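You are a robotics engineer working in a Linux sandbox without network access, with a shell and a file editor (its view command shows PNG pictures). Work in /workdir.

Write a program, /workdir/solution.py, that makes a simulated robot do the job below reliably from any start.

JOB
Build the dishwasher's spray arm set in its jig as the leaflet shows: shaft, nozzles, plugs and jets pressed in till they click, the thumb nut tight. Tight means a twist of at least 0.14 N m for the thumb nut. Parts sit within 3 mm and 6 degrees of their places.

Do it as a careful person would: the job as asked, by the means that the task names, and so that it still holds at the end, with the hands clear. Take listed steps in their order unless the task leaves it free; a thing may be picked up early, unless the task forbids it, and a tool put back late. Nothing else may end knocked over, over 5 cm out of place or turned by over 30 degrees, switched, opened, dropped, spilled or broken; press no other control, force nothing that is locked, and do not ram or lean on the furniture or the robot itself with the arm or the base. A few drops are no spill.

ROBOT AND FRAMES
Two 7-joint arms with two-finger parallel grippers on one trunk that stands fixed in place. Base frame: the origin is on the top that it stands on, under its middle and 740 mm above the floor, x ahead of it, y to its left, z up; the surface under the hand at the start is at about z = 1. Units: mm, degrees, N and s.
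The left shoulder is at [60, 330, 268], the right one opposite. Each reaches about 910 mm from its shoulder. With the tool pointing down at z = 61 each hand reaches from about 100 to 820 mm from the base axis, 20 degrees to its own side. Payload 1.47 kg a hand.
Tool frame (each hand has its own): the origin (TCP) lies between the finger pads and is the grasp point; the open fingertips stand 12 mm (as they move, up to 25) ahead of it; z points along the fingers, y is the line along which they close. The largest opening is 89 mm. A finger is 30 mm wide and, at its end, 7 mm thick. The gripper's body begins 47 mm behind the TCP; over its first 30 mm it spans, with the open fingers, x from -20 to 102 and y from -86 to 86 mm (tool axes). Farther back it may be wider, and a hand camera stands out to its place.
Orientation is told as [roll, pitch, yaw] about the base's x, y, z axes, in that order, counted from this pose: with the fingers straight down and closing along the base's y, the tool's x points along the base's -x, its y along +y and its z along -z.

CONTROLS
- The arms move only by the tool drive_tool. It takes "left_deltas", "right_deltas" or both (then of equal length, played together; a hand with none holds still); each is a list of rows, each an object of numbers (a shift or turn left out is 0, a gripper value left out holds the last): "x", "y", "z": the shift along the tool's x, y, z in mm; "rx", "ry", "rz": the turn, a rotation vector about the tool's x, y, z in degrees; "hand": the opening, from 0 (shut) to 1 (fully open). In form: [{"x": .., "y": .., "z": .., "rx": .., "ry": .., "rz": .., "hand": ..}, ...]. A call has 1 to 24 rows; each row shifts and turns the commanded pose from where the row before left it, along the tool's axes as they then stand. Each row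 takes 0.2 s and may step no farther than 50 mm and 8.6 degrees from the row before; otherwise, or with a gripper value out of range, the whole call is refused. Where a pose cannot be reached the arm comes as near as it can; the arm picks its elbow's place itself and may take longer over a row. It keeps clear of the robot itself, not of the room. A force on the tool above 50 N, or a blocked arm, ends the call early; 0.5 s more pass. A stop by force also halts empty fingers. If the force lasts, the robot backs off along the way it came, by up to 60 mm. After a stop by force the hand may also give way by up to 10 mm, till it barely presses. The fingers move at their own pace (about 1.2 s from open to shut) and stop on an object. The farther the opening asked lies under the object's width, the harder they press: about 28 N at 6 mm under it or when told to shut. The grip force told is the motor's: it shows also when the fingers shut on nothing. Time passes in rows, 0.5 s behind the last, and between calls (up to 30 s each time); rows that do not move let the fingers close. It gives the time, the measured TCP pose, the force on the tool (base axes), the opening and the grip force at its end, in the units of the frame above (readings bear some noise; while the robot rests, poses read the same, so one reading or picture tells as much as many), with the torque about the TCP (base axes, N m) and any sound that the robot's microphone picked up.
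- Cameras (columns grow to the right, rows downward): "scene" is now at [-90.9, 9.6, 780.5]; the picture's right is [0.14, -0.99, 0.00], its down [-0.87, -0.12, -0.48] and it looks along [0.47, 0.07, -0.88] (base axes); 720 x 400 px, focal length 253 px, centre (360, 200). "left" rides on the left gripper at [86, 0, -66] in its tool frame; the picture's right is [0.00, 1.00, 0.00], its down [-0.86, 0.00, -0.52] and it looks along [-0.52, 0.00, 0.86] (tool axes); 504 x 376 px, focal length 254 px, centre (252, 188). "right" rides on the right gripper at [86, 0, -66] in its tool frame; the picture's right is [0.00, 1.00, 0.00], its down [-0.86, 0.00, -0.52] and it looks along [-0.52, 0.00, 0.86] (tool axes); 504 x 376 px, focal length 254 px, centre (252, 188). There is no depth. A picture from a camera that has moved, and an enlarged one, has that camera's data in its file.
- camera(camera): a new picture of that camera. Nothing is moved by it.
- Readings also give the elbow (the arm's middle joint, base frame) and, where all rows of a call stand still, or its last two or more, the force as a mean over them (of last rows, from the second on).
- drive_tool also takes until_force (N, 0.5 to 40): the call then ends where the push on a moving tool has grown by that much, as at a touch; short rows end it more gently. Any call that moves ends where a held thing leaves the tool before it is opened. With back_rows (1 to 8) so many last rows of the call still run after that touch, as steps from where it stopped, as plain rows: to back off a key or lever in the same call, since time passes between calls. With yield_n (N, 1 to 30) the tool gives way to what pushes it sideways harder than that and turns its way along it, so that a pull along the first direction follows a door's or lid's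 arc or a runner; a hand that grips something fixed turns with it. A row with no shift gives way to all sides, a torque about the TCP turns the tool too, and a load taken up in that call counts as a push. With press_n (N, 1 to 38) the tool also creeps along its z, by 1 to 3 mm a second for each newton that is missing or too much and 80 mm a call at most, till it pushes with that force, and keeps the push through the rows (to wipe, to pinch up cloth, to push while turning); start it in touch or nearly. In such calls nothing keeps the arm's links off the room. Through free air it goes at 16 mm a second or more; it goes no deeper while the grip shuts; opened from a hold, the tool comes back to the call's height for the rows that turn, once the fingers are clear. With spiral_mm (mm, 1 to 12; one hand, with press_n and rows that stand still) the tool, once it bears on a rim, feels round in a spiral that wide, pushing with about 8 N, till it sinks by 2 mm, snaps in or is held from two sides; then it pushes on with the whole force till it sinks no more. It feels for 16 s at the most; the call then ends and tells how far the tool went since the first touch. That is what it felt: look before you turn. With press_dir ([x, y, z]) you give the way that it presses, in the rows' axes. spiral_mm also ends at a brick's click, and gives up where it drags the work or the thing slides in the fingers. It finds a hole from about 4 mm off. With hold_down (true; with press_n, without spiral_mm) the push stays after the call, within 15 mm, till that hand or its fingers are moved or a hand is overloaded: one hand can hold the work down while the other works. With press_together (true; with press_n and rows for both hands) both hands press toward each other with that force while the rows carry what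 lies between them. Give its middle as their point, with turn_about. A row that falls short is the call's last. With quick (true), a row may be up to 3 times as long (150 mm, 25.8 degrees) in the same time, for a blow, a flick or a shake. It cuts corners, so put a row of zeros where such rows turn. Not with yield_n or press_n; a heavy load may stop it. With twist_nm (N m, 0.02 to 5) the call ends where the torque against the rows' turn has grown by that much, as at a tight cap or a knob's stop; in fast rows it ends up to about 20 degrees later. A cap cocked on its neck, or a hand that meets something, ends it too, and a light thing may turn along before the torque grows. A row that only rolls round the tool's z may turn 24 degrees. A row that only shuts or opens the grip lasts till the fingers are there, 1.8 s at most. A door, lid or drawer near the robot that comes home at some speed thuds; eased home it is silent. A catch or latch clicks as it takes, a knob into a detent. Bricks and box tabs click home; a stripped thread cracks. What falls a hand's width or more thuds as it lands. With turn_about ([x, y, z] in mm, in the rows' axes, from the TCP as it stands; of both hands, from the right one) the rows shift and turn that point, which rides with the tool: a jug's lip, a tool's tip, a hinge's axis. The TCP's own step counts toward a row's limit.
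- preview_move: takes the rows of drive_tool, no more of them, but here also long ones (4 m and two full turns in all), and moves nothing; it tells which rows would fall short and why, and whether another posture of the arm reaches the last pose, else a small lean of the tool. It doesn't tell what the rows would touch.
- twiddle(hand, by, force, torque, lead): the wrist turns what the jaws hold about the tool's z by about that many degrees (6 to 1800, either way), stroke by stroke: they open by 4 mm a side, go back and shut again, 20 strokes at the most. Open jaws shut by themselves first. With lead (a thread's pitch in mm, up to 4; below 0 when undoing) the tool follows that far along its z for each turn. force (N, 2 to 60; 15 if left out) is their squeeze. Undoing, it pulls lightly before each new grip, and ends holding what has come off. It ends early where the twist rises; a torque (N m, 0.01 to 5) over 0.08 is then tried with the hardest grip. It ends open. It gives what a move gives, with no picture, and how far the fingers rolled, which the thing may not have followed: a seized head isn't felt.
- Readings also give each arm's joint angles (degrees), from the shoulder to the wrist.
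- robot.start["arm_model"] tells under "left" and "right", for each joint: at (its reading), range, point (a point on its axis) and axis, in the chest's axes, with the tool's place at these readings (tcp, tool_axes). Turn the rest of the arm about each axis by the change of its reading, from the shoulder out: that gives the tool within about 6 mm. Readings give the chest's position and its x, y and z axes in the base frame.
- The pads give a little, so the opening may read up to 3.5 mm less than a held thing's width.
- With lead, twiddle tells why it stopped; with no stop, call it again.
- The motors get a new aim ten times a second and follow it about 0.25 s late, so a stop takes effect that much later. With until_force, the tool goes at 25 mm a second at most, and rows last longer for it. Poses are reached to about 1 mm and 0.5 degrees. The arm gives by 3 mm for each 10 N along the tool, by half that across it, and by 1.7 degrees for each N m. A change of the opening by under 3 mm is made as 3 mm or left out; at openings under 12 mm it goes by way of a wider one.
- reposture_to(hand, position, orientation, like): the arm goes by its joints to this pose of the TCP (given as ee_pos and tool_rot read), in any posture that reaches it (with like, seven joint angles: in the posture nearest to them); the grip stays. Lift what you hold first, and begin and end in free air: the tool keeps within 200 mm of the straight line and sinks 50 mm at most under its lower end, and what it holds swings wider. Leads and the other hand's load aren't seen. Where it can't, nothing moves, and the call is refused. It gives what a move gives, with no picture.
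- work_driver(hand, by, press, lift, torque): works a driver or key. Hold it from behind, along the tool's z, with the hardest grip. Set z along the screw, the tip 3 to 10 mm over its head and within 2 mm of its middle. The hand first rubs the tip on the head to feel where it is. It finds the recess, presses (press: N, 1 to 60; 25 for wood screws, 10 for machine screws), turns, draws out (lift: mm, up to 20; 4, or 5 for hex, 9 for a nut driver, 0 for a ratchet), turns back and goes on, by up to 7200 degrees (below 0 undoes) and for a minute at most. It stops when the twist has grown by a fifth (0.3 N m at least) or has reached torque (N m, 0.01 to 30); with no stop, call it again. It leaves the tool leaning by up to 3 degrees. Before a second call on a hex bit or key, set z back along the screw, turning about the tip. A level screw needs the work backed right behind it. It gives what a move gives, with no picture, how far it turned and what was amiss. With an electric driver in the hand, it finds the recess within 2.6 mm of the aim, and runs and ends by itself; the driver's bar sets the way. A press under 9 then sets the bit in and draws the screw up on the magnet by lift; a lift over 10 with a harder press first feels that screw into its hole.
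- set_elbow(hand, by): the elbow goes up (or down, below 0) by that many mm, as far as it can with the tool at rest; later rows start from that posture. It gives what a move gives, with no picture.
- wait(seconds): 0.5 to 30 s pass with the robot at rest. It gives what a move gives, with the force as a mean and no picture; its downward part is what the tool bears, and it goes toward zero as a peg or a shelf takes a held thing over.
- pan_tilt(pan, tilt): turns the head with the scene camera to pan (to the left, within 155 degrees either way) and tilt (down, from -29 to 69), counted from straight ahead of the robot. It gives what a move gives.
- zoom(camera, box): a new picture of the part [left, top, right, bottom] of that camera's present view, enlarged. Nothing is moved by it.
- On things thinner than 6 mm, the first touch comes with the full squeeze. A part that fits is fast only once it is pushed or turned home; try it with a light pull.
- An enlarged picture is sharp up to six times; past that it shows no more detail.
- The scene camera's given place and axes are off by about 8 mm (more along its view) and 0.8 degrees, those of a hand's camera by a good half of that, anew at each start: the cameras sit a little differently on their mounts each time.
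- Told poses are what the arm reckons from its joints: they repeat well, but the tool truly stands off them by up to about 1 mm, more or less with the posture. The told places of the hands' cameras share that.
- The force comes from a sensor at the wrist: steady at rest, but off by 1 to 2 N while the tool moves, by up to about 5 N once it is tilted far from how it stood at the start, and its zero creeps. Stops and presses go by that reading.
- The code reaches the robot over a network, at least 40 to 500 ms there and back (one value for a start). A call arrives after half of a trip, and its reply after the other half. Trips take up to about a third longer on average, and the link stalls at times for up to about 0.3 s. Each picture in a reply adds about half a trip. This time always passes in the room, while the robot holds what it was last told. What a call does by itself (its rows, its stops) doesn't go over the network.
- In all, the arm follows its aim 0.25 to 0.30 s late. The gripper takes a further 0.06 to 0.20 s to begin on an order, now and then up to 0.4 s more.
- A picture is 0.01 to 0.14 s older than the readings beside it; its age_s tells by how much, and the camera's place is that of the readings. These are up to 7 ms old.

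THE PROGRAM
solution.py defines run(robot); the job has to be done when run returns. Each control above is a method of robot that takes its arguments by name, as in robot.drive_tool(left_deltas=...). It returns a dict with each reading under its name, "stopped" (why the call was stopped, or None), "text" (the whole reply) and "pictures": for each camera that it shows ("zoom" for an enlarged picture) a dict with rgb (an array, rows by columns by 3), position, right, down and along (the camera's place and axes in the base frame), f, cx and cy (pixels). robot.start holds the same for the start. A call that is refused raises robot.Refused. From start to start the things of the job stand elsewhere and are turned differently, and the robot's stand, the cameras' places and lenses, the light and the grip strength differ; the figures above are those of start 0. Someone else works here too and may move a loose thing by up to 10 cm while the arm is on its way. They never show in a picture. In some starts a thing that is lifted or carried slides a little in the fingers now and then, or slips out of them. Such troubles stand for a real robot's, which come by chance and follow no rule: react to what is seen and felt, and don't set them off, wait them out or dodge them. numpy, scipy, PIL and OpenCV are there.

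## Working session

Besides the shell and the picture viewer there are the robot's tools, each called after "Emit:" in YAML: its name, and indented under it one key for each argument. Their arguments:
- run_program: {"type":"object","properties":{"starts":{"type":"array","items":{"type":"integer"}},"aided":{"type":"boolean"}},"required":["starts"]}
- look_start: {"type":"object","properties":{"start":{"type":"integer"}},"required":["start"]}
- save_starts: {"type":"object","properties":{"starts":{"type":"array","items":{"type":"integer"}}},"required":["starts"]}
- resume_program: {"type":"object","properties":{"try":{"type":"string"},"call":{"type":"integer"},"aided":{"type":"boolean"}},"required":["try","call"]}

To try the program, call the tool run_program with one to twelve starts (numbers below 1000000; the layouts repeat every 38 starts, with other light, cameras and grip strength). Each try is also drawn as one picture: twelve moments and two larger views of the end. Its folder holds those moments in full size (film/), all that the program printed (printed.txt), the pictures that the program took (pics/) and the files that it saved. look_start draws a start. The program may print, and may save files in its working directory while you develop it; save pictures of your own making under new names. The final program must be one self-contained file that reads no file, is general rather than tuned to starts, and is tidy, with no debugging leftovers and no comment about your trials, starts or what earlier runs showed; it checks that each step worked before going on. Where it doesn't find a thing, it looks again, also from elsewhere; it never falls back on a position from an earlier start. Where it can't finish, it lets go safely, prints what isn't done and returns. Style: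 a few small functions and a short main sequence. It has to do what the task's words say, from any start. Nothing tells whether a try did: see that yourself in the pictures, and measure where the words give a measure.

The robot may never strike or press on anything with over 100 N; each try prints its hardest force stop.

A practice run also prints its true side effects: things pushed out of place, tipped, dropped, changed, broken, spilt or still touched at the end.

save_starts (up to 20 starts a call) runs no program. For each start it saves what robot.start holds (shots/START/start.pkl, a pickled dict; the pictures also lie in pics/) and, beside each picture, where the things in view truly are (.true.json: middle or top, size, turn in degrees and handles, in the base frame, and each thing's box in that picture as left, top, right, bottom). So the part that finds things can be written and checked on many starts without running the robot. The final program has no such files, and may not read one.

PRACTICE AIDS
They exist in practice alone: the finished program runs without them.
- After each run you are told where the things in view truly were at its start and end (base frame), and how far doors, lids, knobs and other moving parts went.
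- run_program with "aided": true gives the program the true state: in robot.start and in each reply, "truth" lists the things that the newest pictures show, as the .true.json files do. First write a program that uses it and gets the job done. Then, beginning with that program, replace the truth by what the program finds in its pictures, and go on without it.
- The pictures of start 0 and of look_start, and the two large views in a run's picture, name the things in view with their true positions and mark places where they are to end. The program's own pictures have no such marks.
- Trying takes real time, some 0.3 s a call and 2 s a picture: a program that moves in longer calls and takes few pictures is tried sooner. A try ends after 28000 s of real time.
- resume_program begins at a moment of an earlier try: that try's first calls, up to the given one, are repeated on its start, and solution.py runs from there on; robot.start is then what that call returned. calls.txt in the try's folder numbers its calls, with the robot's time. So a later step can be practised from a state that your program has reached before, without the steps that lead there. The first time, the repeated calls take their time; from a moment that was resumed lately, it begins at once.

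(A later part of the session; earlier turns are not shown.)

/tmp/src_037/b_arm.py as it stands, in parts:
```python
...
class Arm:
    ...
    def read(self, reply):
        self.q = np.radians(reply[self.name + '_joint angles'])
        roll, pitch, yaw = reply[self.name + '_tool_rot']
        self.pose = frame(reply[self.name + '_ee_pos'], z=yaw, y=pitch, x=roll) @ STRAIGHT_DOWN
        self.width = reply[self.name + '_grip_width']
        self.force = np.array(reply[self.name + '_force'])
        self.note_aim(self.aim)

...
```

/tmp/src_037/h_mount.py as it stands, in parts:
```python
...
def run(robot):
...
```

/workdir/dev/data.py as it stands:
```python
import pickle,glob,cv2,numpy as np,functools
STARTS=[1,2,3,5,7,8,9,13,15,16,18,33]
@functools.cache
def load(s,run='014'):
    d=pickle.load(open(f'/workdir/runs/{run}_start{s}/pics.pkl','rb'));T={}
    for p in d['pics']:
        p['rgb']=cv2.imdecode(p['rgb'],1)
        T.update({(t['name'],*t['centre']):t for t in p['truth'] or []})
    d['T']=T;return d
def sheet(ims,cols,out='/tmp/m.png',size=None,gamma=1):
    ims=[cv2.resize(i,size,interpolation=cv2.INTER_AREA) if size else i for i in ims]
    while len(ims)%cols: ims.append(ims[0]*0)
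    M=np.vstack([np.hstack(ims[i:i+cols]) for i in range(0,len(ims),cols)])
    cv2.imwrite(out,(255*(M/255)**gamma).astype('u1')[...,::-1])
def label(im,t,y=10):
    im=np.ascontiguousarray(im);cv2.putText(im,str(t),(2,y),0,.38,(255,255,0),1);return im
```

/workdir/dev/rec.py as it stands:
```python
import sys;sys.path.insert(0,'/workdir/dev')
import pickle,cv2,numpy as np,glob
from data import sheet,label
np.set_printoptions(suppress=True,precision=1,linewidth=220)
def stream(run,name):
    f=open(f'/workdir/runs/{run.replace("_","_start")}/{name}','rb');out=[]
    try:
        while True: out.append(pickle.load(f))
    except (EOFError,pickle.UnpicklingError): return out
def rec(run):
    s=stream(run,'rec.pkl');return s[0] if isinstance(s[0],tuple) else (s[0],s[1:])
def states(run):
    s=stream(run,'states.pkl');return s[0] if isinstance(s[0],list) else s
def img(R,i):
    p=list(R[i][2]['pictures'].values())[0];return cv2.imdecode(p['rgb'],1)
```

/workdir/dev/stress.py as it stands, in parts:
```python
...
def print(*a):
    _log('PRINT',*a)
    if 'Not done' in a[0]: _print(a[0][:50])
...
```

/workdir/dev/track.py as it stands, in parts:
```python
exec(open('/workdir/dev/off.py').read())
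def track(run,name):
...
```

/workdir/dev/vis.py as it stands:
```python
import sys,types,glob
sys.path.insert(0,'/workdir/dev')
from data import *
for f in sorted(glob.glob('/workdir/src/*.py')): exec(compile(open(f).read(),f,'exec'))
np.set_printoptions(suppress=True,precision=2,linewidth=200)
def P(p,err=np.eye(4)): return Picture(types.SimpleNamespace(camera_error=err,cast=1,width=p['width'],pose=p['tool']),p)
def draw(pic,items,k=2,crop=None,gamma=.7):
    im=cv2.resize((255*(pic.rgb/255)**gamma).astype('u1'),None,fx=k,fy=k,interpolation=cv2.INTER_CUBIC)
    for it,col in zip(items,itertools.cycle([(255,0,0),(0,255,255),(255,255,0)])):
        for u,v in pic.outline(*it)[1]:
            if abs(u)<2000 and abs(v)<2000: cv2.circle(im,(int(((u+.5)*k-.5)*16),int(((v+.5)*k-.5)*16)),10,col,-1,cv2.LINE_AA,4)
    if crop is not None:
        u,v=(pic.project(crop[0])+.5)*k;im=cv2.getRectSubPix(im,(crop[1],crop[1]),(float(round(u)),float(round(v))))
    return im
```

Emit:
run_program:
  starts: [1000,1001,1002,1003,1004,1005,1006,1007,1008,1009,1010,1011]

```text
start 1000: the program ran to its end; ended at 1499 s after 735 calls; force stops 0; side effects: none; picture: runs/038_start1000/film.png
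truly, at the start (base frame, mm): seal ring middle [595.0, -354.0, 4.0], turned -68.0 degrees; bearing bush middle [436.0, -364.0, 7.0], turned -18.0 degrees; bearing bush middle [500.0, -399.0, 7.0], turned 58.0 degrees; spacer sleeve middle [254.0, -133.0, 14.0], turned -98.0 degrees; wash arm middle [150.0, 20.0, 10.0], turned 103.0 degrees; rinse arm middle [496.0, -123.0, 10.0], turned 92.0 degrees; arm shaft middle [619.0, -430.0, 62.0], turned -17.0 degrees; flush plug middle [564.0, 260.0, 11.0], turned -113.0 degrees; flush plug middle [283.0, 48.0, 13.0], turned 155.0 degrees; wash nozzle middle [158.0, 283.0, 11.0], turned 104.0 degrees; wash nozzle middle [448.0, 40.0, 13.0], turned -99.0 degrees; wash nozzle middle [581.0, 158.0, 11.0], turned 178.0 degrees; wash nozzle middle [517.0, 239.0, 13.0], turned -81.0 degrees; wash nozzle middle [229.0, 255.0, 13.0], turned 96.0 degrees; wash nozzle middle [622.0, 206.0, 11.0], turned 135.0 degrees; rinse jet middle [556.0, -437.0, 11.0], turned -172.0 degrees
truly, at the end (base frame, mm): bearing bush middle [370.0, -70.0, 117.0], turned 162.0 degrees; spacer sleeve middle [369.0, -70.0, 84.0], turned -37.0 degrees; wash arm middle [369.0, -71.0, 62.0], turned 90.0 degrees; rinse arm middle [369.0, -71.0, 104.0], turned 90.0 degrees; arm shaft middle [369.0, -70.0, 76.0], turned 0.0 degrees; flush plug middle [368.0, -238.0, 75.0], turned 109.0 degrees; wash nozzle middle [369.0, 54.0, 75.0], turned 21.0 degrees; wash nozzle middle [369.0, -116.0, 75.0], turned -144.0 degrees; wash nozzle middle [369.0, -25.0, 75.0], turned 59.0 degrees; wash nozzle middle [368.0, -155.0, 75.0], turned -125.0 degrees; wash nozzle middle [369.0, 14.0, 75.0], turned 82.0 degrees; wash nozzle middle [368.0, -196.0, 75.0], turned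 61.0 degrees; rinse jet middle [369.0, -236.0, 115.0], turned 41.0 degrees; rinse jet middle [369.0, 4.0, 115.0], turned -104.0 degrees; thumb nut middle [369.0, -70.0, 132.0], turned -56.0 degrees
Setback: the wash arm sits askew in the fingers

start 1001: the program ran to its end; ended at 1748 s after 888 calls; force stops 0; side effects: none; picture: runs/038_start1001/film.png
truly, at the start (base frame, mm): seal ring middle [120.0, -187.0, 4.0], turned 14.0 degrees; bearing bush middle [416.0, -406.0, 7.0], turned 74.0 degrees; bearing bush middle [275.0, -284.0, 7.0], turned -77.0 degrees; spacer sleeve middle [108.0, -70.0, 12.0], turned 80.0 degrees; wash arm middle [227.0, 50.0, 12.0], turned -88.0 degrees; rinse arm middle [401.0, -4.0, 10.0], turned -88.0 degrees; arm shaft middle [229.0, -231.0, 64.0], turned 178.0 degrees; flush plug middle [201.0, 281.0, 13.0], turned -145.0 degrees; flush plug middle [563.0, 343.0, 11.0], turned -83.0 degrees; wash nozzle middle [474.0, 470.0, 11.0], turned -145.0 degrees; wash nozzle middle [511.0, 345.0, 8.0], turned 89.0 degrees; wash nozzle middle [480.0, 291.0, 13.0], turned 126.0 degrees; wash nozzle middle [442.0, 275.0, 13.0], turned 20.0 degrees; wash nozzle middle [560.0, 427.0, 11.0], turned 135.0 degrees; wash nozzle middle [148.0, 333.0, 11.0], turned -144.0 degrees; rinse jet middle [340.0, -255.0, 13.0], turned -126.0 degrees
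truly, at the end (base frame, mm): bearing bush middle [319.0, 29.0, 117.0], turned 126.0 degrees; spacer sleeve middle [319.0, 29.0, 84.0], turned 96.0 degrees; wash arm middle [319.0, 29.0, 62.0], turned -90.0 degrees; rinse arm middle [319.0, 29.0, 104.0], turned -90.0 degrees; arm shaft middle [319.0, 30.0, 76.0], turned 89.0 degrees; flush plug middle [318.0, -138.0, 75.0], turned -143.0 degrees; wash nozzle middle [319.0, 74.0, 75.0], turned 63.0 degrees; wash nozzle middle [318.0, -96.0, 75.0], turned -114.0 degrees; rinse jet middle [318.0, -136.0, 115.0], turned 2.0 degrees; rinse jet middle [319.0, 104.0, 115.0], turned -106.0 degrees; thumb nut middle [319.0, 30.0, 132.0], turned -72.0 degrees
Setback: the plug slipped out of the fingers
Setback: the plug is not in its seat
Setback: the plug is not where it was seen
Setback: the fingers missed the nozzle
Setback: the fingers missed the nozzle
Setback: the fingers missed the jet
Setback: the bush slipped out of the fingers
Setback: the bush is not in its seat

start 1002: the program ran to its end; ended at 1325 s after 636 calls; force stops 0; side effects: none; picture: runs/038_start1002/film.png
truly, at the start (base frame, mm): seal ring middle [198.0, -177.0, 5.0], turned 36.0 degrees; bearing bush middle [120.0, -98.0, 5.0], turned 106.0 degrees; bearing bush middle [259.0, -157.0, 7.0], turned -80.0 degrees; spacer sleeve middle [323.0, -242.0, 14.0], turned 25.0 degrees; wash arm middle [192.0, 183.0, 11.0], turned 80.0 degrees; rinse arm middle [494.0, 33.0, 10.0], turned -96.0 degrees; arm shaft middle [563.0, -345.0, 63.0], turned -163.0 degrees; flush plug middle [386.0, 471.0, 11.0], turned 139.0 degrees; flush plug middle [283.0, 149.0, 13.0], turned -102.0 degrees; wash nozzle middle [294.0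, 467.0, 11.0], turned -128.0 degrees; wash nozzle middle [433.0, 132.0, 13.0], turned -8.0 degrees; wash nozzle middle [328.0, 279.0, 13.0], turned -4.0 degrees; wash nozzle middle [601.0, 274.0, 11.0], turned 46.0 degrees; wash nozzle middle [298.0, 503.0, 11.0], turned -92.0 degrees; wash nozzle middle [504.0, 340.0, 13.0], turned 165.0 degrees; rinse jet middle [513.0, -305.0, 13.0], turned 44.0 degrees
truly, at the end (base frame, mm): bearing bush middle [370.0, 30.0, 117.0], turned -142.0 degrees; spacer sleeve middle [369.0, 31.0, 84.0], turned 85.0 degrees; wash arm middle [369.0, 31.0, 62.0], turned 90.0 degrees; rinse arm middle [369.0, 30.0, 104.0], turned -90.0 degrees; arm shaft middle [369.0, 30.0, 76.0], turned -91.0 degrees; wash nozzle middle [368.0, 76.0, 75.0], turned -34.0 degrees; rinse jet middle [368.0, 195.0, 115.0], turned 119.0 degrees; rinse jet middle [369.0, -45.0, 115.0], turned 79.0 degrees; rinse jet middle [368.0, 105.0, 115.0], turned -74.0 degrees; thumb nut middle [369.0, 30.0, 132.0], turned 175.0 degrees
Setback: no arm reaches there
Setback: the fingers missed the bush

start 1003: the program ran to its end; ended at 1488 s after 754 calls; force stops 0; side effects: none; picture: runs/038_start1003/film.png
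truly, at the start (base frame, mm): seal ring middle [525.0, -183.0, 6.0], turned -170.0 degrees; bearing bush middle [106.0, -261.0, 5.0], turned 100.0 degrees; bearing bush middle [267.0, -162.0, 7.0], turned 77.0 degrees; spacer sleeve middle [236.0, -85.0, 14.0], turned -167.0 degrees; wash arm middle [221.0, 141.0, 12.0], turned 71.0 degrees; rinse arm middle [466.0, 39.0, 10.0], turned -91.0 degrees; arm shaft middle [473.0, -244.0, 64.0], turned -25.0 degrees; flush plug middle [344.0, 334.0, 13.0], turned 177.0 degrees; flush plug middle [533.0, 526.0, 11.0], turned 85.0 degrees; wash nozzle middle [514.0, 250.0, 13.0], turned 5.0 degrees; wash nozzle middle [529.0, 436.0, 13.0], turned -83.0 degrees; wash nozzle middle [525.0, 284.0, 13.0], turned -13.0 degrees; wash nozzle middle [400.0, 491.0, 10.0], turned 180.0 degrees; wash nozzle middle [457.0, 337.0, 13.0], turned -33.0 degrees; rinse jet middle [422.0, -233.0, 13.0], turned -140.0 degrees; rinse jet middle [585.0, -185.0, 11.0], turned 13.0 degrees
truly, at the end (base frame, mm): bearing bush middle [369.0, 80.0, 117.0], turned -169.0 degrees; spacer sleeve middle [369.0, 80.0, 84.0], turned 178.0 degrees; wash arm middle [369.0, 79.0, 62.0], turned 90.0 degrees; rinse arm middle [369.0, 79.0, 104.0], turned -90.0 degrees; arm shaft middle [369.0, 80.0, 76.0], turned -1.0 degrees; flush plug middle [368.0, 246.0, 75.0], turned 127.0 degrees; flush plug middle [369.0, -88.0, 75.0], turned 11.0 degrees; wash nozzle middle [368.0, 124.0, 75.0], turned 34.0 degrees; wash nozzle middle [368.0, 164.0, 75.0], turned -141.0 degrees; wash nozzle middle [368.0, 204.0, 75.0], turned 96.0 degrees; rinse jet middle [368.0, 4.0, 115.0], turned -94.0 degrees; rinse jet middle [369.0, 154.0, 115.0], turned 58.0 degrees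; rinse jet middle [369.0, 244.0, 115.0], turned -107.0 degrees; rinse jet middle [368.0, -86.0, 115.0], turned 53.0 degrees; thumb nut middle [369.0, 80.0, 132.0], turned 140.0 degrees
Setback: the plug is not where it was seen
Setback: no grasp fits the plug as it lay
Setback: the plug slipped out of the fingers

start 1004: the program ran to its end; ended at 1196 s after 654 calls; force stops 0; side effects: none; picture: runs/038_start1004/film.png
truly, at the start (base frame, mm): seal ring middle [496.0, -332.0, 6.0], turned -34.0 degrees; bearing bush middle [589.0, -418.0, 5.0], turned 26.0 degrees; bearing bush middle [541.0, -431.0, 7.0], turned -4.0 degrees; spacer sleeve middle [254.0, -291.0, 14.0], turned -123.0 degrees; wash arm middle [169.0, 31.0, 11.0], turned 78.0 degrees; rinse arm middle [502.0, -66.0, 10.0], turned -90.0 degrees; arm shaft middle [189.0, -475.0, 62.0], turned 111.0 degrees; flush plug middle [368.0, 373.0, 11.0], turned -34.0 degrees; flush plug middle [582.0, 224.0, 11.0], turned -94.0 degrees; wash nozzle middle [269.0, 119.0, 13.0], turned 48.0 degrees; wash nozzle middle [521.0, 195.0, 13.0], turned 176.0 degrees; wash nozzle middle [539.0, 271.0, 13.0], turned -73.0 degrees; wash nozzle middle [437.0, -13.0, 13.0], turned 118.0 degrees; wash nozzle middle [441.0, 173.0, 13.0], turned -166.0 degrees; rinse jet middle [612.0, -480.0, 11.0], turned 27.0 degrees; rinse jet middle [301.0, -358.0, 13.0], turned -41.0 degrees
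truly, at the end (base frame, mm): bearing bush middle [369.0, -69.0, 117.0], turned 126.0 degrees; spacer sleeve middle [369.0, -70.0, 84.0], turned -62.0 degrees; wash arm middle [369.0, -70.0, 62.0], turned 90.0 degrees; rinse arm middle [369.0, -70.0, 104.0], turned -90.0 degrees; arm shaft middle [369.0, -70.0, 76.0], turned 90.0 degrees; wash nozzle middle [369.0, -115.0, 75.0], turned 41.0 degrees; wash nozzle middle [368.0, -25.0, 75.0], turned 59.0 degrees; rinse jet middle [368.0, 95.0, 115.0], turned 121.0 degrees; rinse jet middle [369.0, -235.0, 115.0], turned 5.0 degrees; rinse jet middle [368.0, 5.0, 115.0], turned -50.0 degrees; thumb nut middle [369.0, -70.0, 132.0], turned -131.0 degrees
Setback: the bush slipped out of the fingers

start 1005: the program ran to its end; ended at 1381 s after 672 calls; force stops 0; side effects: none; picture: runs/038_start1005/film.png
truly, at the start (base frame, mm): seal ring middle [564.0, -135.0, 4.0], turned 180.0 degrees; bearing bush middle [536.0, -199.0, 5.0], turned -132.0 degrees; bearing bush middle [118.0, 112.0, 5.0], turned 165.0 degrees; spacer sleeve middle [157.0, 43.0, 14.0], turned 76.0 degrees; wash arm middle [211.0, 180.0, 12.0], turned -90.0 degrees; rinse arm middle [437.0, 135.0, 10.0], turned -92.0 degrees; arm shaft middle [224.0, -114.0, 64.0], turned -15.0 degrees; flush plug middle [343.0, 613.0, 11.0], turned 64.0 degrees; flush plug middle [476.0, 441.0, 13.0], turned 52.0 degrees; wash nozzle middle [510.0, 530.0, 11.0], turned 16.0 degrees; wash nozzle middle [538.0, 594.0, 11.0], turned 48.0 degrees; wash nozzle middle [461.0, 545.0, 13.0], turned 158.0 degrees; wash nozzle middle [387.0, 334.0, 13.0], turned -47.0 degrees; wash nozzle middle [555.0, 478.0, 11.0], turned 161.0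 degrees; rinse jet middle [155.0, -106.0, 11.0], turned 150.0 degrees; rinse jet middle [472.0, -200.0, 13.0], turned 147.0 degrees
truly, at the end (base frame, mm): bearing bush middle [319.0, 180.0, 117.0], turned -55.0 degrees; spacer sleeve middle [320.0, 180.0, 84.0], turned 119.0 degrees; wash arm middle [319.0, 180.0, 62.0], turned -90.0 degrees; rinse arm middle [319.0, 181.0, 104.0], turned -90.0 degrees; arm shaft middle [319.0, 180.0, 76.0], turned -1.0 degrees; flush plug middle [319.0, 347.0, 75.0], turned -11.0 degrees; flush plug middle [319.0, 13.0, 75.0], turned -22.0 degrees; wash nozzle middle [319.0, 265.0, 75.0], turned 1.0 degrees; wash nozzle middle [319.0, 55.0, 75.0], turned -58.0 degrees; wash nozzle middle [319.0, 95.0, 75.0], turned 113.0 degrees; wash nozzle middle [319.0, 135.0, 75.0], turned -108.0 degrees; wash nozzle middle [319.0, 305.0, 75.0], turned -75.0 degrees; wash nozzle middle [319.0, 225.0, 75.0], turned 71.0 degrees; rinse jet middle [319.0, 16.0, 115.0], turned -150.0 degrees; rinse jet middle [318.0, 346.0, 115.0], turned -78.0 degrees; rinse jet middle [318.0, 256.0, 115.0], turned -149.0 degrees

start 1006: the program ran to its end; ended at 1427 s after 683 calls; force stops 0; side effects: none; picture: runs/038_start1006/film.png
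truly, at the start (base frame, mm): seal ring middle [635.0, -173.0, 4.0], turned -78.0 degrees; bearing bush middle [148.0, -236.0, 5.0], turned 130.0 degrees; bearing bush middle [443.0, -127.0, 7.0], turned -89.0 degrees; spacer sleeve middle [238.0, -163.0, 14.0], turned 136.0 degrees; wash arm middle [266.0, 160.0, 12.0], turned 95.0 degrees; rinse arm middle [468.0, 214.0, 10.0], turned 90.0 degrees; arm shaft middle [591.0, -91.0, 62.0], turned 29.0 degrees; flush plug middle [172.0, 393.0, 11.0], turned 125.0 degrees; wash nozzle middle [613.0, 431.0, 11.0], turned -165.0 degrees; wash nozzle middle [515.0, 610.0, 11.0], turned -177.0 degrees; wash nozzle middle [518.0, 533.0, 13.0], turned 145.0 degrees; wash nozzle middle [135.0, 197.0, 11.0], turned 67.0 degrees; wash nozzle middle [337.0, 601.0, 13.0], turned -142.0 degrees; wash nozzle middle [399.0, 593.0, 13.0], turned 146.0 degrees; rinse jet middle [446.0, -64.0, 13.0], turned 178.0 degrees; rinse jet middle [170.0, -115.0, 11.0], turned -92.0 degrees
truly, at the end (base frame, mm): bearing bush middle [370.0, 179.0, 117.0], turned -162.0 degrees; spacer sleeve middle [369.0, 180.0, 84.0], turned 180.0 degrees; wash arm middle [368.0, 179.0, 62.0], turned 90.0 degrees; rinse arm middle [369.0, 179.0, 104.0], turned 90.0 degrees; arm shaft middle [369.0, 180.0, 76.0], turned 90.0 degrees; flush plug middle [369.0, 12.0, 75.0], turned -70.0 degrees; wash nozzle middle [368.0, 224.0, 75.0], turned 142.0 degrees; rinse jet middle [369.0, 104.0, 115.0], turned 149.0 degrees; rinse jet middle [369.0, 14.0, 115.0], turned -64.0 degrees; rinse jet middle [368.0, 344.0, 115.0], turned 73.0 degrees; rinse jet middle [368.0, 254.0, 115.0], turned 168.0 degrees; thumb nut middle [369.0, 180.0, 132.0], turned -82.0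 degrees

start 1007: the program ran to its end; ended at 1579 s after 999 calls; force stops 0; side effects: none; picture: runs/038_start1007/film.png
truly, at the start (base frame, mm): seal ring middle [633.0, -33.0, 4.0], turned 175.0 degrees; bearing bush middle [561.0, 81.0, 5.0], turned -83.0 degrees; bearing bush middle [167.0, 316.0, 5.0], turned -13.0 degrees; spacer sleeve middle [153.0, 230.0, 12.0], turned 42.0 degrees; wash arm middle [267.0, 330.0, 12.0], turned -89.0 degrees; rinse arm middle [451.0, 212.0, 10.0], turned -91.0 degrees; arm shaft middle [115.0, 72.0, 62.0], turned 46.0 degrees; flush plug middle [518.0, 605.0, 13.0], turned 104.0 degrees; flush plug middle [267.0, 569.0, 13.0], turned 46.0 degrees; wash nozzle middle [172.0, 568.0, 11.0], turned 58.0 degrees; wash nozzle middle [339.0, 812.0, 11.0], turned -123.0 degrees; wash nozzle middle [488.0, 499.0, 13.0], turned 95.0 degrees; wash nozzle middle [107.0, 609.0, 11.0], turned -64.0 degrees; wash nozzle middle [203.0, 684.0, 11.0], turned -84.0 degrees; wash nozzle middle [444.0, 540.0, 13.0], turned -147.0 degrees; rinse jet middle [397.0, 49.0, 13.0], turned -141.0 degrees
truly, at the end (base frame, mm): bearing bush middle [309.0, -45.0, 23.0], turned 16.0 degrees; wash arm middle [370.0, 329.0, 62.0], turned -90.0 degrees; rinse arm middle [369.0, 329.0, 104.0], turned -90.0 degrees; arm shaft middle [369.0, 330.0, 76.0], turned 90.0 degrees; flush plug middle [368.0, 162.0, 75.0], turned -59.0 degrees; rinse jet middle [369.0, 254.0, 115.0], turned -65.0 degrees; rinse jet middle [369.0, 164.0, 115.0], turned 35.0 degrees; rinse jet middle [368.0, 404.0, 115.0], turned 27.0 degrees; thumb nut middle [265.0, 34.0, 11.0], turned 84.0 degrees
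Setback: the bush is not where it was seen
Setback: the fingers missed the nozzle
Setback: the bush is not where it was seen
Setback: the bush is not where it was seen
Setback: the bush is not where it was seen
Setback: the bush is not where it was seen
Setback: the bush is not where it was seen
Setback: the bush is not where it was seen
Setback: the bush is not where it was seen
Setback: the bush is not where it was seen
Setback: the bush is not where it was seen
Setback: the bush is not where it was seen
Setback: the bush is not where it was seen
Setback: the bush is not where it was seen
Setback: the bush is not where it was seen
Setback: the bush is not where it was seen
Setback: the fingers missed the bush
Setback: the bush is not where it was seen
Not done: the bush and the parts after it are not mounted

start 1008: the program ran to its end; ended at 1228 s after 600 calls; force stops 0; side effects: none; picture: runs/038_start1008/film.png
truly, at the start (base frame, mm): seal ring middle [246.0, -171.0, 6.0], turned -12.0 degrees; bearing bush middle [497.0, -516.0, 7.0], turned 153.0 degrees; bearing bush middle [452.0, -393.0, 7.0], turned -108.0 degrees; spacer sleeve middle [674.0, -417.0, 12.0], turned 169.0 degrees; wash arm middle [153.0, -53.0, 10.0], turned 86.0 degrees; rinse arm middle [454.0, -55.0, 10.0], turned -90.0 degrees; arm shaft middle [243.0, -383.0, 64.0], turned 69.0 degrees; flush plug middle [271.0, 127.0, 13.0], turned 30.0 degrees; wash nozzle middle [503.0, 12.0, 13.0], turned -41.0 degrees; wash nozzle middle [503.0, 65.0, 13.0], turned 68.0 degrees; wash nozzle middle [518.0, 199.0, 13.0], turned 93.0 degrees; wash nozzle middle [529.0, 334.0, 13.0], turned -105.0 degrees; wash nozzle middle [491.0, 339.0, 13.0], turned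 -165.0 degrees; wash nozzle middle [328.0, 336.0, 13.0], turned 141.0 degrees; rinse jet middle [520.0, -353.0, 13.0], turned 115.0 degrees; rinse jet middle [494.0, -286.0, 13.0], turned 75.0 degrees
truly, at the end (base frame, mm): bearing bush middle [370.0, -70.0, 117.0], turned -177.0 degrees; spacer sleeve middle [369.0, -70.0, 84.0], turned -160.0 degrees; wash arm middle [369.0, -70.0, 62.0], turned 90.0 degrees; rinse arm middle [369.0, -71.0, 104.0], turned -90.0 degrees; arm shaft middle [369.0, -70.0, 76.0], turned 0.0 degrees; flush plug middle [369.0, 97.0, 75.0], turned -64.0 degrees; flush plug middle [369.0, -237.0, 75.0], turned 0.0 degrees; wash nozzle middle [369.0, -25.0, 75.0], turned -71.0 degrees; wash nozzle middle [369.0, -115.0, 75.0], turned 99.0 degrees; wash nozzle middle [369.0, -155.0, 75.0], turned 79.0 degrees; wash nozzle middle [369.0, 15.0, 75.0], turned 125.0 degrees; rinse jet middle [369.0, -146.0, 115.0], turned -80.0 degrees; rinse jet middle [368.0, 4.0, 115.0], turned 112.0 degrees; thumb nut middle [369.0, -70.0, 132.0], turned -44.0 degrees

start 1009: the program ran to its end; ended at 1259 s after 632 calls; force stops 0; side effects: none; picture: runs/038_start1009/film.png
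truly, at the start (base frame, mm): seal ring middle [292.0, -269.0, 6.0], turned -134.0 degrees; bearing bush middle [501.0, -363.0, 7.0], turned -106.0 degrees; bearing bush middle [675.0, -322.0, 5.0], turned 9.0 degrees; spacer sleeve middle [245.0, -358.0, 14.0], turned 114.0 degrees; wash arm middle [281.0, -1.0, 12.0], turned -91.0 degrees; rinse arm middle [467.0, -88.0, 10.0], turned -89.0 degrees; arm shaft middle [315.0, -375.0, 64.0], turned 158.0 degrees; flush plug middle [574.0, 212.0, 11.0], turned 175.0 degrees; flush plug middle [519.0, 261.0, 13.0], turned -68.0 degrees; wash nozzle middle [379.0, 333.0, 13.0], turned 55.0 degrees; rinse jet middle [508.0, -407.0, 13.0], turned 3.0 degrees; rinse jet middle [502.0, -454.0, 13.0], turned -101.0 degrees; rinse jet middle [417.0, -327.0, 13.0], turned -156.0 degrees; nozzle holder middle [379.0, 250.0, 10.0], turned -90.0 degrees; spray arm jig middle [370.0, -70.0, 55.0], turned -90.0 degrees; leaflet middle [646.0, -70.0, 133.0], turned -90.0 degrees
truly, at the end (base frame, mm): bearing bush middle [370.0, -69.0, 117.0], turned 23.0 degrees; spacer sleeve middle [370.0, -69.0, 84.0], turned 99.0 degrees; wash arm middle [369.0, -70.0, 62.0], turned -90.0 degrees; rinse arm middle [369.0, -70.0, 104.0], turned -90.0 degrees; arm shaft middle [369.0, -70.0, 76.0], turned 179.0 degrees; wash nozzle middle [369.0, -155.0, 75.0], turned 36.0 degrees; wash nozzle middle [368.0, 55.0, 75.0], turned -174.0 degrees; wash nozzle middle [369.0, -115.0, 75.0], turned 176.0 degrees; wash nozzle middle [368.0, -25.0, 75.0], turned -56.0 degrees; wash nozzle middle [368.0, 15.0, 75.0], turned 94.0 degrees; rinse jet middle [368.0, 5.0, 115.0], turned 64.0 degrees; thumb nut middle [369.0, -70.0, 132.0], turned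 23.0 degrees

start 1010: the program ran to its end; ended at 1440 s after 723 calls; force stops 0; side effects: none; picture: runs/038_start1010/film.png
truly, at the start (base frame, mm): spacer sleeve middle [619.0, -328.0, 12.0], turned -88.0 degrees; wash arm middle [264.0, -43.0, 12.0], turned -89.0 degrees; rinse arm middle [487.0, -68.0, 10.0], turned -88.0 degrees; arm shaft middle [477.0, -352.0, 64.0], turned 116.0 degrees; flush plug middle [522.0, 237.0, 13.0], turned 125.0 degrees; wash nozzle middle [437.0, 64.0, 13.0], turned 38.0 degrees; wash nozzle middle [424.0, 341.0, 13.0], turned 7.0 degrees; rinse jet middle [602.0, -385.0, 11.0], turned 8.0 degrees; rinse jet middle [405.0, -352.0, 13.0], turned 63.0 degrees; rinse jet middle [436.0, -265.0, 13.0], turned -100.0 degrees; thumb nut middle [89.0, -226.0, 9.0], turned 65.0 degrees; nozzle holder middle [379.0, 250.0, 10.0], turned -90.0 degrees; spray arm jig middle [370.0, -70.0, 55.0], turned -90.0 degrees; leaflet middle [644.0, -78.0, 133.0], turned -91.0 degrees; jet holder middle [380.0, -462.0, 10.0], turned -90.0 degrees
truly, at the end (base frame, mm): bearing bush middle [369.0, -69.0, 117.0], turned 160.0 degrees; spacer sleeve middle [369.0, -70.0, 84.0], turned -30.0 degrees; wash arm middle [369.0, -69.0, 62.0], turned -90.0 degrees; rinse arm middle [369.0, -71.0, 104.0], turned -90.0 degrees; arm shaft middle [369.0, -70.0, 76.0], turned -177.0 degrees; flush plug middle [369.0, -236.0, 75.0], turned -113.0 degrees; flush plug middle [368.0, 98.0, 75.0], turned 81.0 degrees; wash nozzle middle [369.0, -154.0, 75.0], turned 53.0 degrees; wash nozzle middle [368.0, 16.0, 75.0], turned 158.0 degrees; wash nozzle middle [368.0, -24.0, 75.0], turned -34.0 degrees; wash nozzle middle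 [369.0, -114.0, 75.0], turned -23.0 degrees; wash nozzle middle [369.0, -194.0, 75.0], turned 86.0 degrees; wash nozzle middle [368.0, 56.0, 75.0], turned -21.0 degrees; rinse jet middle [368.0, 4.0, 115.0], turned 68.0 degrees; rinse jet middle [368.0, 94.0, 115.0], turned 7.0 degrees; thumb nut middle [369.0, -70.0, 132.0], turned 35.0 degrees
Setback: the shaft slipped out of the fingers
Setback: the seal ring slipped out of the fingers
Setback: the seal ring is not in its seat

start 1011: the program ran to its end; ended at 3135 s after 1447 calls; force stops 0; side effects: none; picture: runs/038_start1011/film.png
truly, at the start (base frame, mm): seal ring middle [332.0, -358.0, 6.0], turned 110.0 degrees; bearing bush middle [528.0, -484.0, 7.0], turned 148.0 degrees; spacer sleeve middle [561.0, -359.0, 12.0], turned -82.0 degrees; wash arm middle [227.0, -58.0, 12.0], turned -91.0 degrees; rinse arm middle [516.0, 127.0, 10.0], turned 88.0 degrees; arm shaft middle [623.0, -365.0, 62.0], turned 153.0 degrees; flush plug middle [611.0, 194.0, 11.0], turned -114.0 degrees; wash nozzle middle [467.0, -1.0, 13.0], turned -23.0 degrees; wash nozzle middle [449.0, 117.0, 13.0], turned 25.0 degrees; rinse jet middle [511.0, -298.0, 13.0], turned -165.0 degrees; rinse jet middle [582.0, -422.0, 11.0], turned 96.0 degrees; thumb nut middle [427.0, -323.0, 11.0], turned -4.0 degrees; spray arm jig middle [370.0, -70.0, 55.0], turned -90.0 degrees; leaflet middle [646.0, -70.0, 133.0], turned -90.0 degrees; nozzle holder middle [379.0, 250.0, 10.0], turned -90.0 degrees; jet holder middle [380.0, -462.0, 10.0], turned -90.0 degrees
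truly, at the end (base frame, mm): bearing bush middle [369.0, -70.0, 117.0], turned -107.0 degrees; spacer sleeve middle [369.0, -70.0, 84.0], turned -81.0 degrees; wash arm middle [369.0, -71.0, 62.0], turned -90.0 degrees; rinse arm middle [369.0, -71.0, 104.0], turned 90.0 degrees; arm shaft middle [369.0, -70.0, 76.0], turned 180.0 degrees; wash nozzle middle [369.0, -26.0, 75.0], turned 23.0 degrees; wash nozzle middle [369.0, -116.0, 75.0], turned 53.0 degrees; thumb nut middle [369.0, -70.0, 132.0], turned -5.0 degrees
Setback: no arm reaches there
Setback: the thumb nut is not in its seat
Setback: the thumb nut is not where it was seen
Setback: the thumb nut is not where it was seen
Setback: the thumb nut is not where it was seen
Setback: the thumb nut is not where it was seen
Setback: the thumb nut is not where it was seen
Setback: the thumb nut is not where it was seen
Setback: the thumb nut is not where it was seen
Setback: the thumb nut is not where it was seen
Setback: the thumb nut is not where it was seen
Setback: the thumb nut is not where it was seen
Setback: the thumb nut is not where it was seen
Setback: the thumb nut is not where it was seen
Setback: the thumb nut is not where it was seen
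Setback: the thumb nut is not where it was seen
Setback: the thumb nut is not where it was seen
Not done: the thumb nut and the parts after it are not mounted
```

```bash
cd /workdir; ls runs/038_start1011 runs/038_start1007; ls runs/038_start1011/pics | wc -l; grep -n twiddle runs/038_start1011/calls.txt | cut -c1-400; head -5 runs/038_start1011/calls.txt | cut -c1-300; ls runs/038_start1011/pics | tail -5
```

```text
runs/038_start1007:
calls.txt
film
film.png
pics
printed.txt
solution.py

runs/038_start1011:
calls.txt
film
film.png
pics
printed.txt
solution.py
882
626:626 1269.1 s twiddle
627:627 1333.0 s twiddle
628:628 1358.2 s twiddle
1 5.2 s reposture_to
2 7.8 s reposture_to
3 8.2 s camera
4 11.8 s reposture_to
5 12.1 s camera
993_zoom.png
996_zoom.json
996_zoom.png
998_zoom.json
998_zoom.png
```

```bash
cd /workdir && cat dev/off.py; cat dev/ed.py
```

```text
import sys;sys.path.insert(0,'/workdir/dev')
exec(open('/workdir/dev/vis.py').read())
from rec import rec,img,states
import pickle,time
class Fake:
    class Refused(Exception): pass
    def __init__(s,start): s.start=start;s.st=dict(start,stopped=None)
    def reposture_to(s,hand,position,orientation,like):
        s.st.update({hand+'_ee_pos':position,hand+'_tool_rot':orientation,hand+'_joint angles':like});return s.st
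def plain(n,jig):
    b=Bench(Fake(pickle.load(open(f'/workdir/shots/{n}/start.pkl','rb'))))
    b.jig=Thing(JIG,frame((*jig,0)),mounted=True);o=b.jig.pose
    b.things+=[b.jig,Thing(LEAFLET,o@frame((225,0,0),y=25))];b.mats,b.room=[block(o,*c) for c in MATS],[block(o,*c) for c in SURROUNDINGS]
    b.spots=np.mgrid[10:o[0,3]+350:20,o[1,3]-455:o[1,3]+570:20,12:13].reshape(3,-1).T;b.doubt=np.zeros(len(b.spots))
    for a in b.arms: a.q=PARKED.copy();a.pose=a.tool(a.q[None])[0]
    return b
KINDS={k.name:k for k in (*SMALL_PARTS,*LONG_THINGS,JIG,LEAFLET)}
def at(run,call):
    """bench as it was just before this call"""
    st,R=rec(run);S=states(run)
    s=[s for s in S if s['n']<=call][-1];b=Bench(Fake(st));b.__dict__.update(s['bench'])
    b.things=[Thing(KINDS[k],p,mounted=m) for k,p,m in s['things']];b.jig=b.things[0] if b.things else None
    if b.jig: o=frame(b.jig.pose[:3,3]);b.mats,b.room=[block(o,*c) for c in MATS],[block(o,*c) for c in SURROUNDINGS]
    for a,d in zip(b.arms,s['arms']):
        a.__dict__.update(d);a.held=a.held and Thing(KINDS[a.held],a.pose@a.hold)
    return b,R
def pic(run,i):
    b,R=at(run,i);n,k,r=R[i];p=list(r['pictures'].values())[0]
    return Picture(b.arms[k['camera']=='right'],dict(p,rgb=cv2.imdecode(p['rgb'],1)))
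import functools;rec=functools.lru_cache(2)(rec);states=functools.lru_cache(2)(states)
def boxshape(lo,hi):
    E=[]
    for z in (lo[2],hi[2]): E.append(line_edges([(lo[0],lo[1],z),(hi[0],lo[1],z),(hi[0],hi[1],z),(lo[0],hi[1],z),(lo[0],lo[1],z)],4))
    for x in (lo[0],hi[0]):
        for y in (lo[1],hi[1]): E.append(line_edges([(x,y,lo[2]),(x,y,hi[2])],4))
    return Shape(E)
def blockitems(blocks): return [(boxshape(-h-m,h+m),inverse(t)) for t,h,m in blocks]
def tri(obs):
    A=0;B=0
    for p,px in obs:
        d=p.pose[:3,:3]@np.array([*(np.array(px)-p.centre)/p.f,1]);d/=length(d);M=np.eye(3)-np.outer(d,d);A=A+M;B=B+M@p.eye
    X=np.linalg.solve(A,B);return X,[length(p.project(X)-px).round(1) for p,px in obs]
def sub(f,*pairs):
    import glob
    f=glob.glob('/workdir/src/'+f+'*')[0] if '/' not in f else f
    s=open(f).read()
    for a,b in zip(pairs[::2],pairs[1::2]):
        assert s.count(a)==1,(f,a,s.count(a)); s=s.replace(a,b)
    open(f,'w').write(s)
def fn(f,name,new):
    """replace a def/class by name"""
    import glob,ast
    f=glob.glob('/workdir/src/'+f+'*')[0];s=open(f).read();L=s.split('\n')
    n=[n for n in ast.walk(ast.parse(s)) if getattr(n,'name',None)==name and hasattr(n,'body')];assert len(n)==1,(name,len(n));n=n[0]
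    a=min([n.lineno]+[d.lineno for d in n.decorator_list]);b=n.end_lineno
    if not new.strip():
        while b<len(L) and not L[b].strip(): b+=1
    L[a-1:b]=new.strip('\n').split('\n') if new.strip() else []
    open(f,'w').write('\n'.join(L))
```

```bash
cd /workdir && sed -n 615,650p runs/038_start1011/calls.txt | tr '\n' ';'; echo; ls runs/038_start1011/pics | grep -E '^6[1-4][0-9].*png' | tr '\n' ' '; cat runs/038_start1011/pics/$(ls runs/038_start1011/pics | grep -E '^63[0-9].*zoom.json' | head -1); for s in 1000 1001 1002 1003 1004 1005 1006 1008 1009 1010; do grep twiddle runs/038_start$s/calls.txt | tr '\n' ';'; echo; done; cat dev/vis.py
```

```text
615 1185.4 s drive_tool;616 1186.8 s drive_tool;617 1188.5 s drive_tool;618 1190.5 s reposture_to;619 1193.0 s reposture_to;620 1194.4 s wait;621 1194.7 s zoom;622 1195.2 s zoom;623 1197.6 s drive_tool;624 1199.2 s drive_tool;625 1202.7 s drive_tool;626 1269.1 s twiddle;627 1333.0 s twiddle;628 1358.2 s twiddle;629 1359.6 s drive_tool;630 1362.1 s drive_tool;631 1363.6 s reposture_to;632 1363.9 s zoom;633 1367.6 s reposture_to;634 1369.6 s drive_tool;635 1371.8 s reposture_to;636 1372.2 s zoom;637 1375.2 s reposture_to;638 1375.5 s zoom;639 1377.9 s reposture_to;640 1378.2 s zoom;641 1380.8 s reposture_to;642 1381.2 s zoom;643 1384.3 s reposture_to;644 1384.7 s zoom;645 1387.9 s reposture_to;646 1390.3 s reposture_to;647 1390.6 s zoom;648 1393.0 s reposture_to;649 1393.4 s zoom;650 1396.5 s reposture_to;
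613_zoom.png 623_zoom.png 624_zoom.png 645_zoom.png 728 1394.0 s twiddle;729 1456.5 s twiddle;730 1490.7 s twiddle;
879 1652.0 s twiddle;880 1713.8 s twiddle;881 1738.6 s twiddle;
625 1218.9 s twiddle;626 1282.7 s twiddle;627 1307.9 s twiddle;
747 1382.7 s twiddle;748 1445.7 s twiddle;749 1480.6 s twiddle;
647 1092.5 s twiddle;648 1154.1 s twiddle;649 1188.6 s twiddle;
663 1272.8 s twiddle;664 1335.6 s twiddle;665 1370.1 s twiddle;
675 1333.5 s twiddle;676 1396.3 s twiddle;677 1419.1 s twiddle;
593 1121.6 s twiddle;594 1184.2 s twiddle;595 1219.9 s twiddle;
625 1153.3 s twiddle;626 1215.3 s twiddle;627 1251.3 s twiddle;
716 1332.7 s twiddle;717 1395.8 s twiddle;718 1431.7 s twiddle;
import sys,types,glob
sys.path.insert(0,'/workdir/dev')
from data import *
for f in sorted(glob.glob('/workdir/src/*.py')): exec(compile(open(f).read(),f,'exec'))
np.set_printoptions(suppress=True,precision=2,linewidth=200)
def P(p,err=np.eye(4)): return Picture(types.SimpleNamespace(camera_error=err,cast=1,width=p['width'],pose=p['tool']),p)
def draw(pic,items,k=2,crop=None,gamma=.7):
    im=cv2.resize((255*(pic.rgb/255)**gamma).astype('u1'),None,fx=k,fy=k,interpolation=cv2.INTER_CUBIC)
    for it,col in zip(items,itertools.cycle([(255,0,0),(0,255,255),(255,255,0)])):
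        for u,v in pic.outline(*it)[1]:
            if abs(u)<2000 and abs(v)<2000: cv2.circle(im,(int(((u+.5)*k-.5)*16),int(((v+.5)*k-.5)*16)),10,col,-1,cv2.LINE_AA,4)
    if crop is not None:
        u,v=(pic.project(crop[0])+.5)*k;im=cv2.getRectSubPix(im,(crop[1],crop[1]),(float(round(u)),float(round(v))))
    return imcat: runs/038_start1011/pics/: Is a directory
```

View /workdir/runs/038_start1011/film.png

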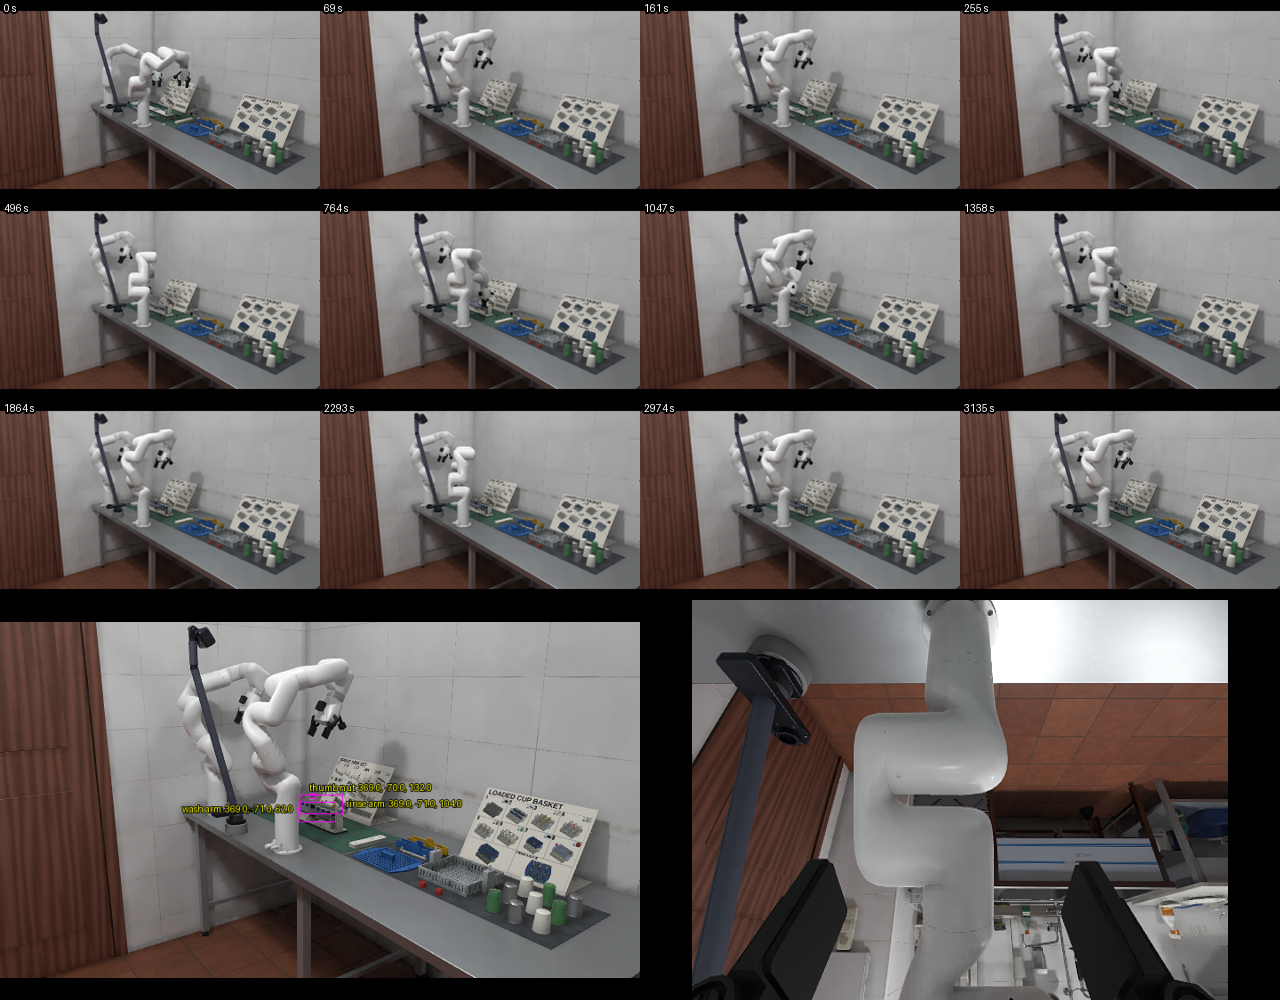

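```bash
cd /workdir && cat > dev/pl.py <<'E'
exec(open('/workdir/dev/off.py').read())
import json,os,re
from PIL import Image
def plain_pics(run):
    d=f'/workdir/runs/{run.replace("_","_start")}/'
    calls=[l.split() for l in open(d+'calls.txt')]
    Z=[int(c[0]) for c in calls if c[3]=='zoom']
    F=sorted((f for f in os.listdir(d+'pics') if f.endswith('zoom.png')),key=lambda f:int(f.split('_')[0]))
    print(len(Z),len(F))
    return {z:d+'pics/'+f for z,f in zip(Z,F)}
E
python3 - <<'E'
exec(open('/workdir/dev/pl.py').read())
M=plain_pics('038_1011')
ks=[k for k in M if 620<k<660]
print([(k,M[k][-13:]) for k in ks]);print(open(M[632][:-3]+'json').read())
sheet([label(np.array(Image.open(M[k]).convert('RGB')),str(k)) for k in ks[:9]],3)
E
ls runs/038_start1011/pics | sed 's/^[0-9]*_//' | sort | uniq -c
```

```text
358 358
[(621, '/677_zoom.png'), (622, '/678_zoom.png'), (632, '/690_zoom.png'), (636, '/694_zoom.png'), (638, '/696_zoom.png'), (640, '/698_zoom.png'), (642, '/700_zoom.png'), (644, '/702_zoom.png'), (647, '/705_zoom.png'), (649, '/707_zoom.png'), (651, '/709_zoom.png'), (655, '/713_zoom.png'), (658, '/716_zoom.png')]
{"position": [443.3, -197.7, 314.9], "right": [-0.8653, -0.5013, 0.0002], "down": [-0.3839, 0.6631, 0.6426], "along": [-0.3222, 0.556, -0.7662], "f": 1156.9, "cx": 263.4, "cy": 208.0, "age_s": 0.043}
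     40 left.json
     40 left.png
     42 right.json
     42 right.png
      1 scene.json
      1 scene.png
    358 zoom.json
    358 zoom.png
```

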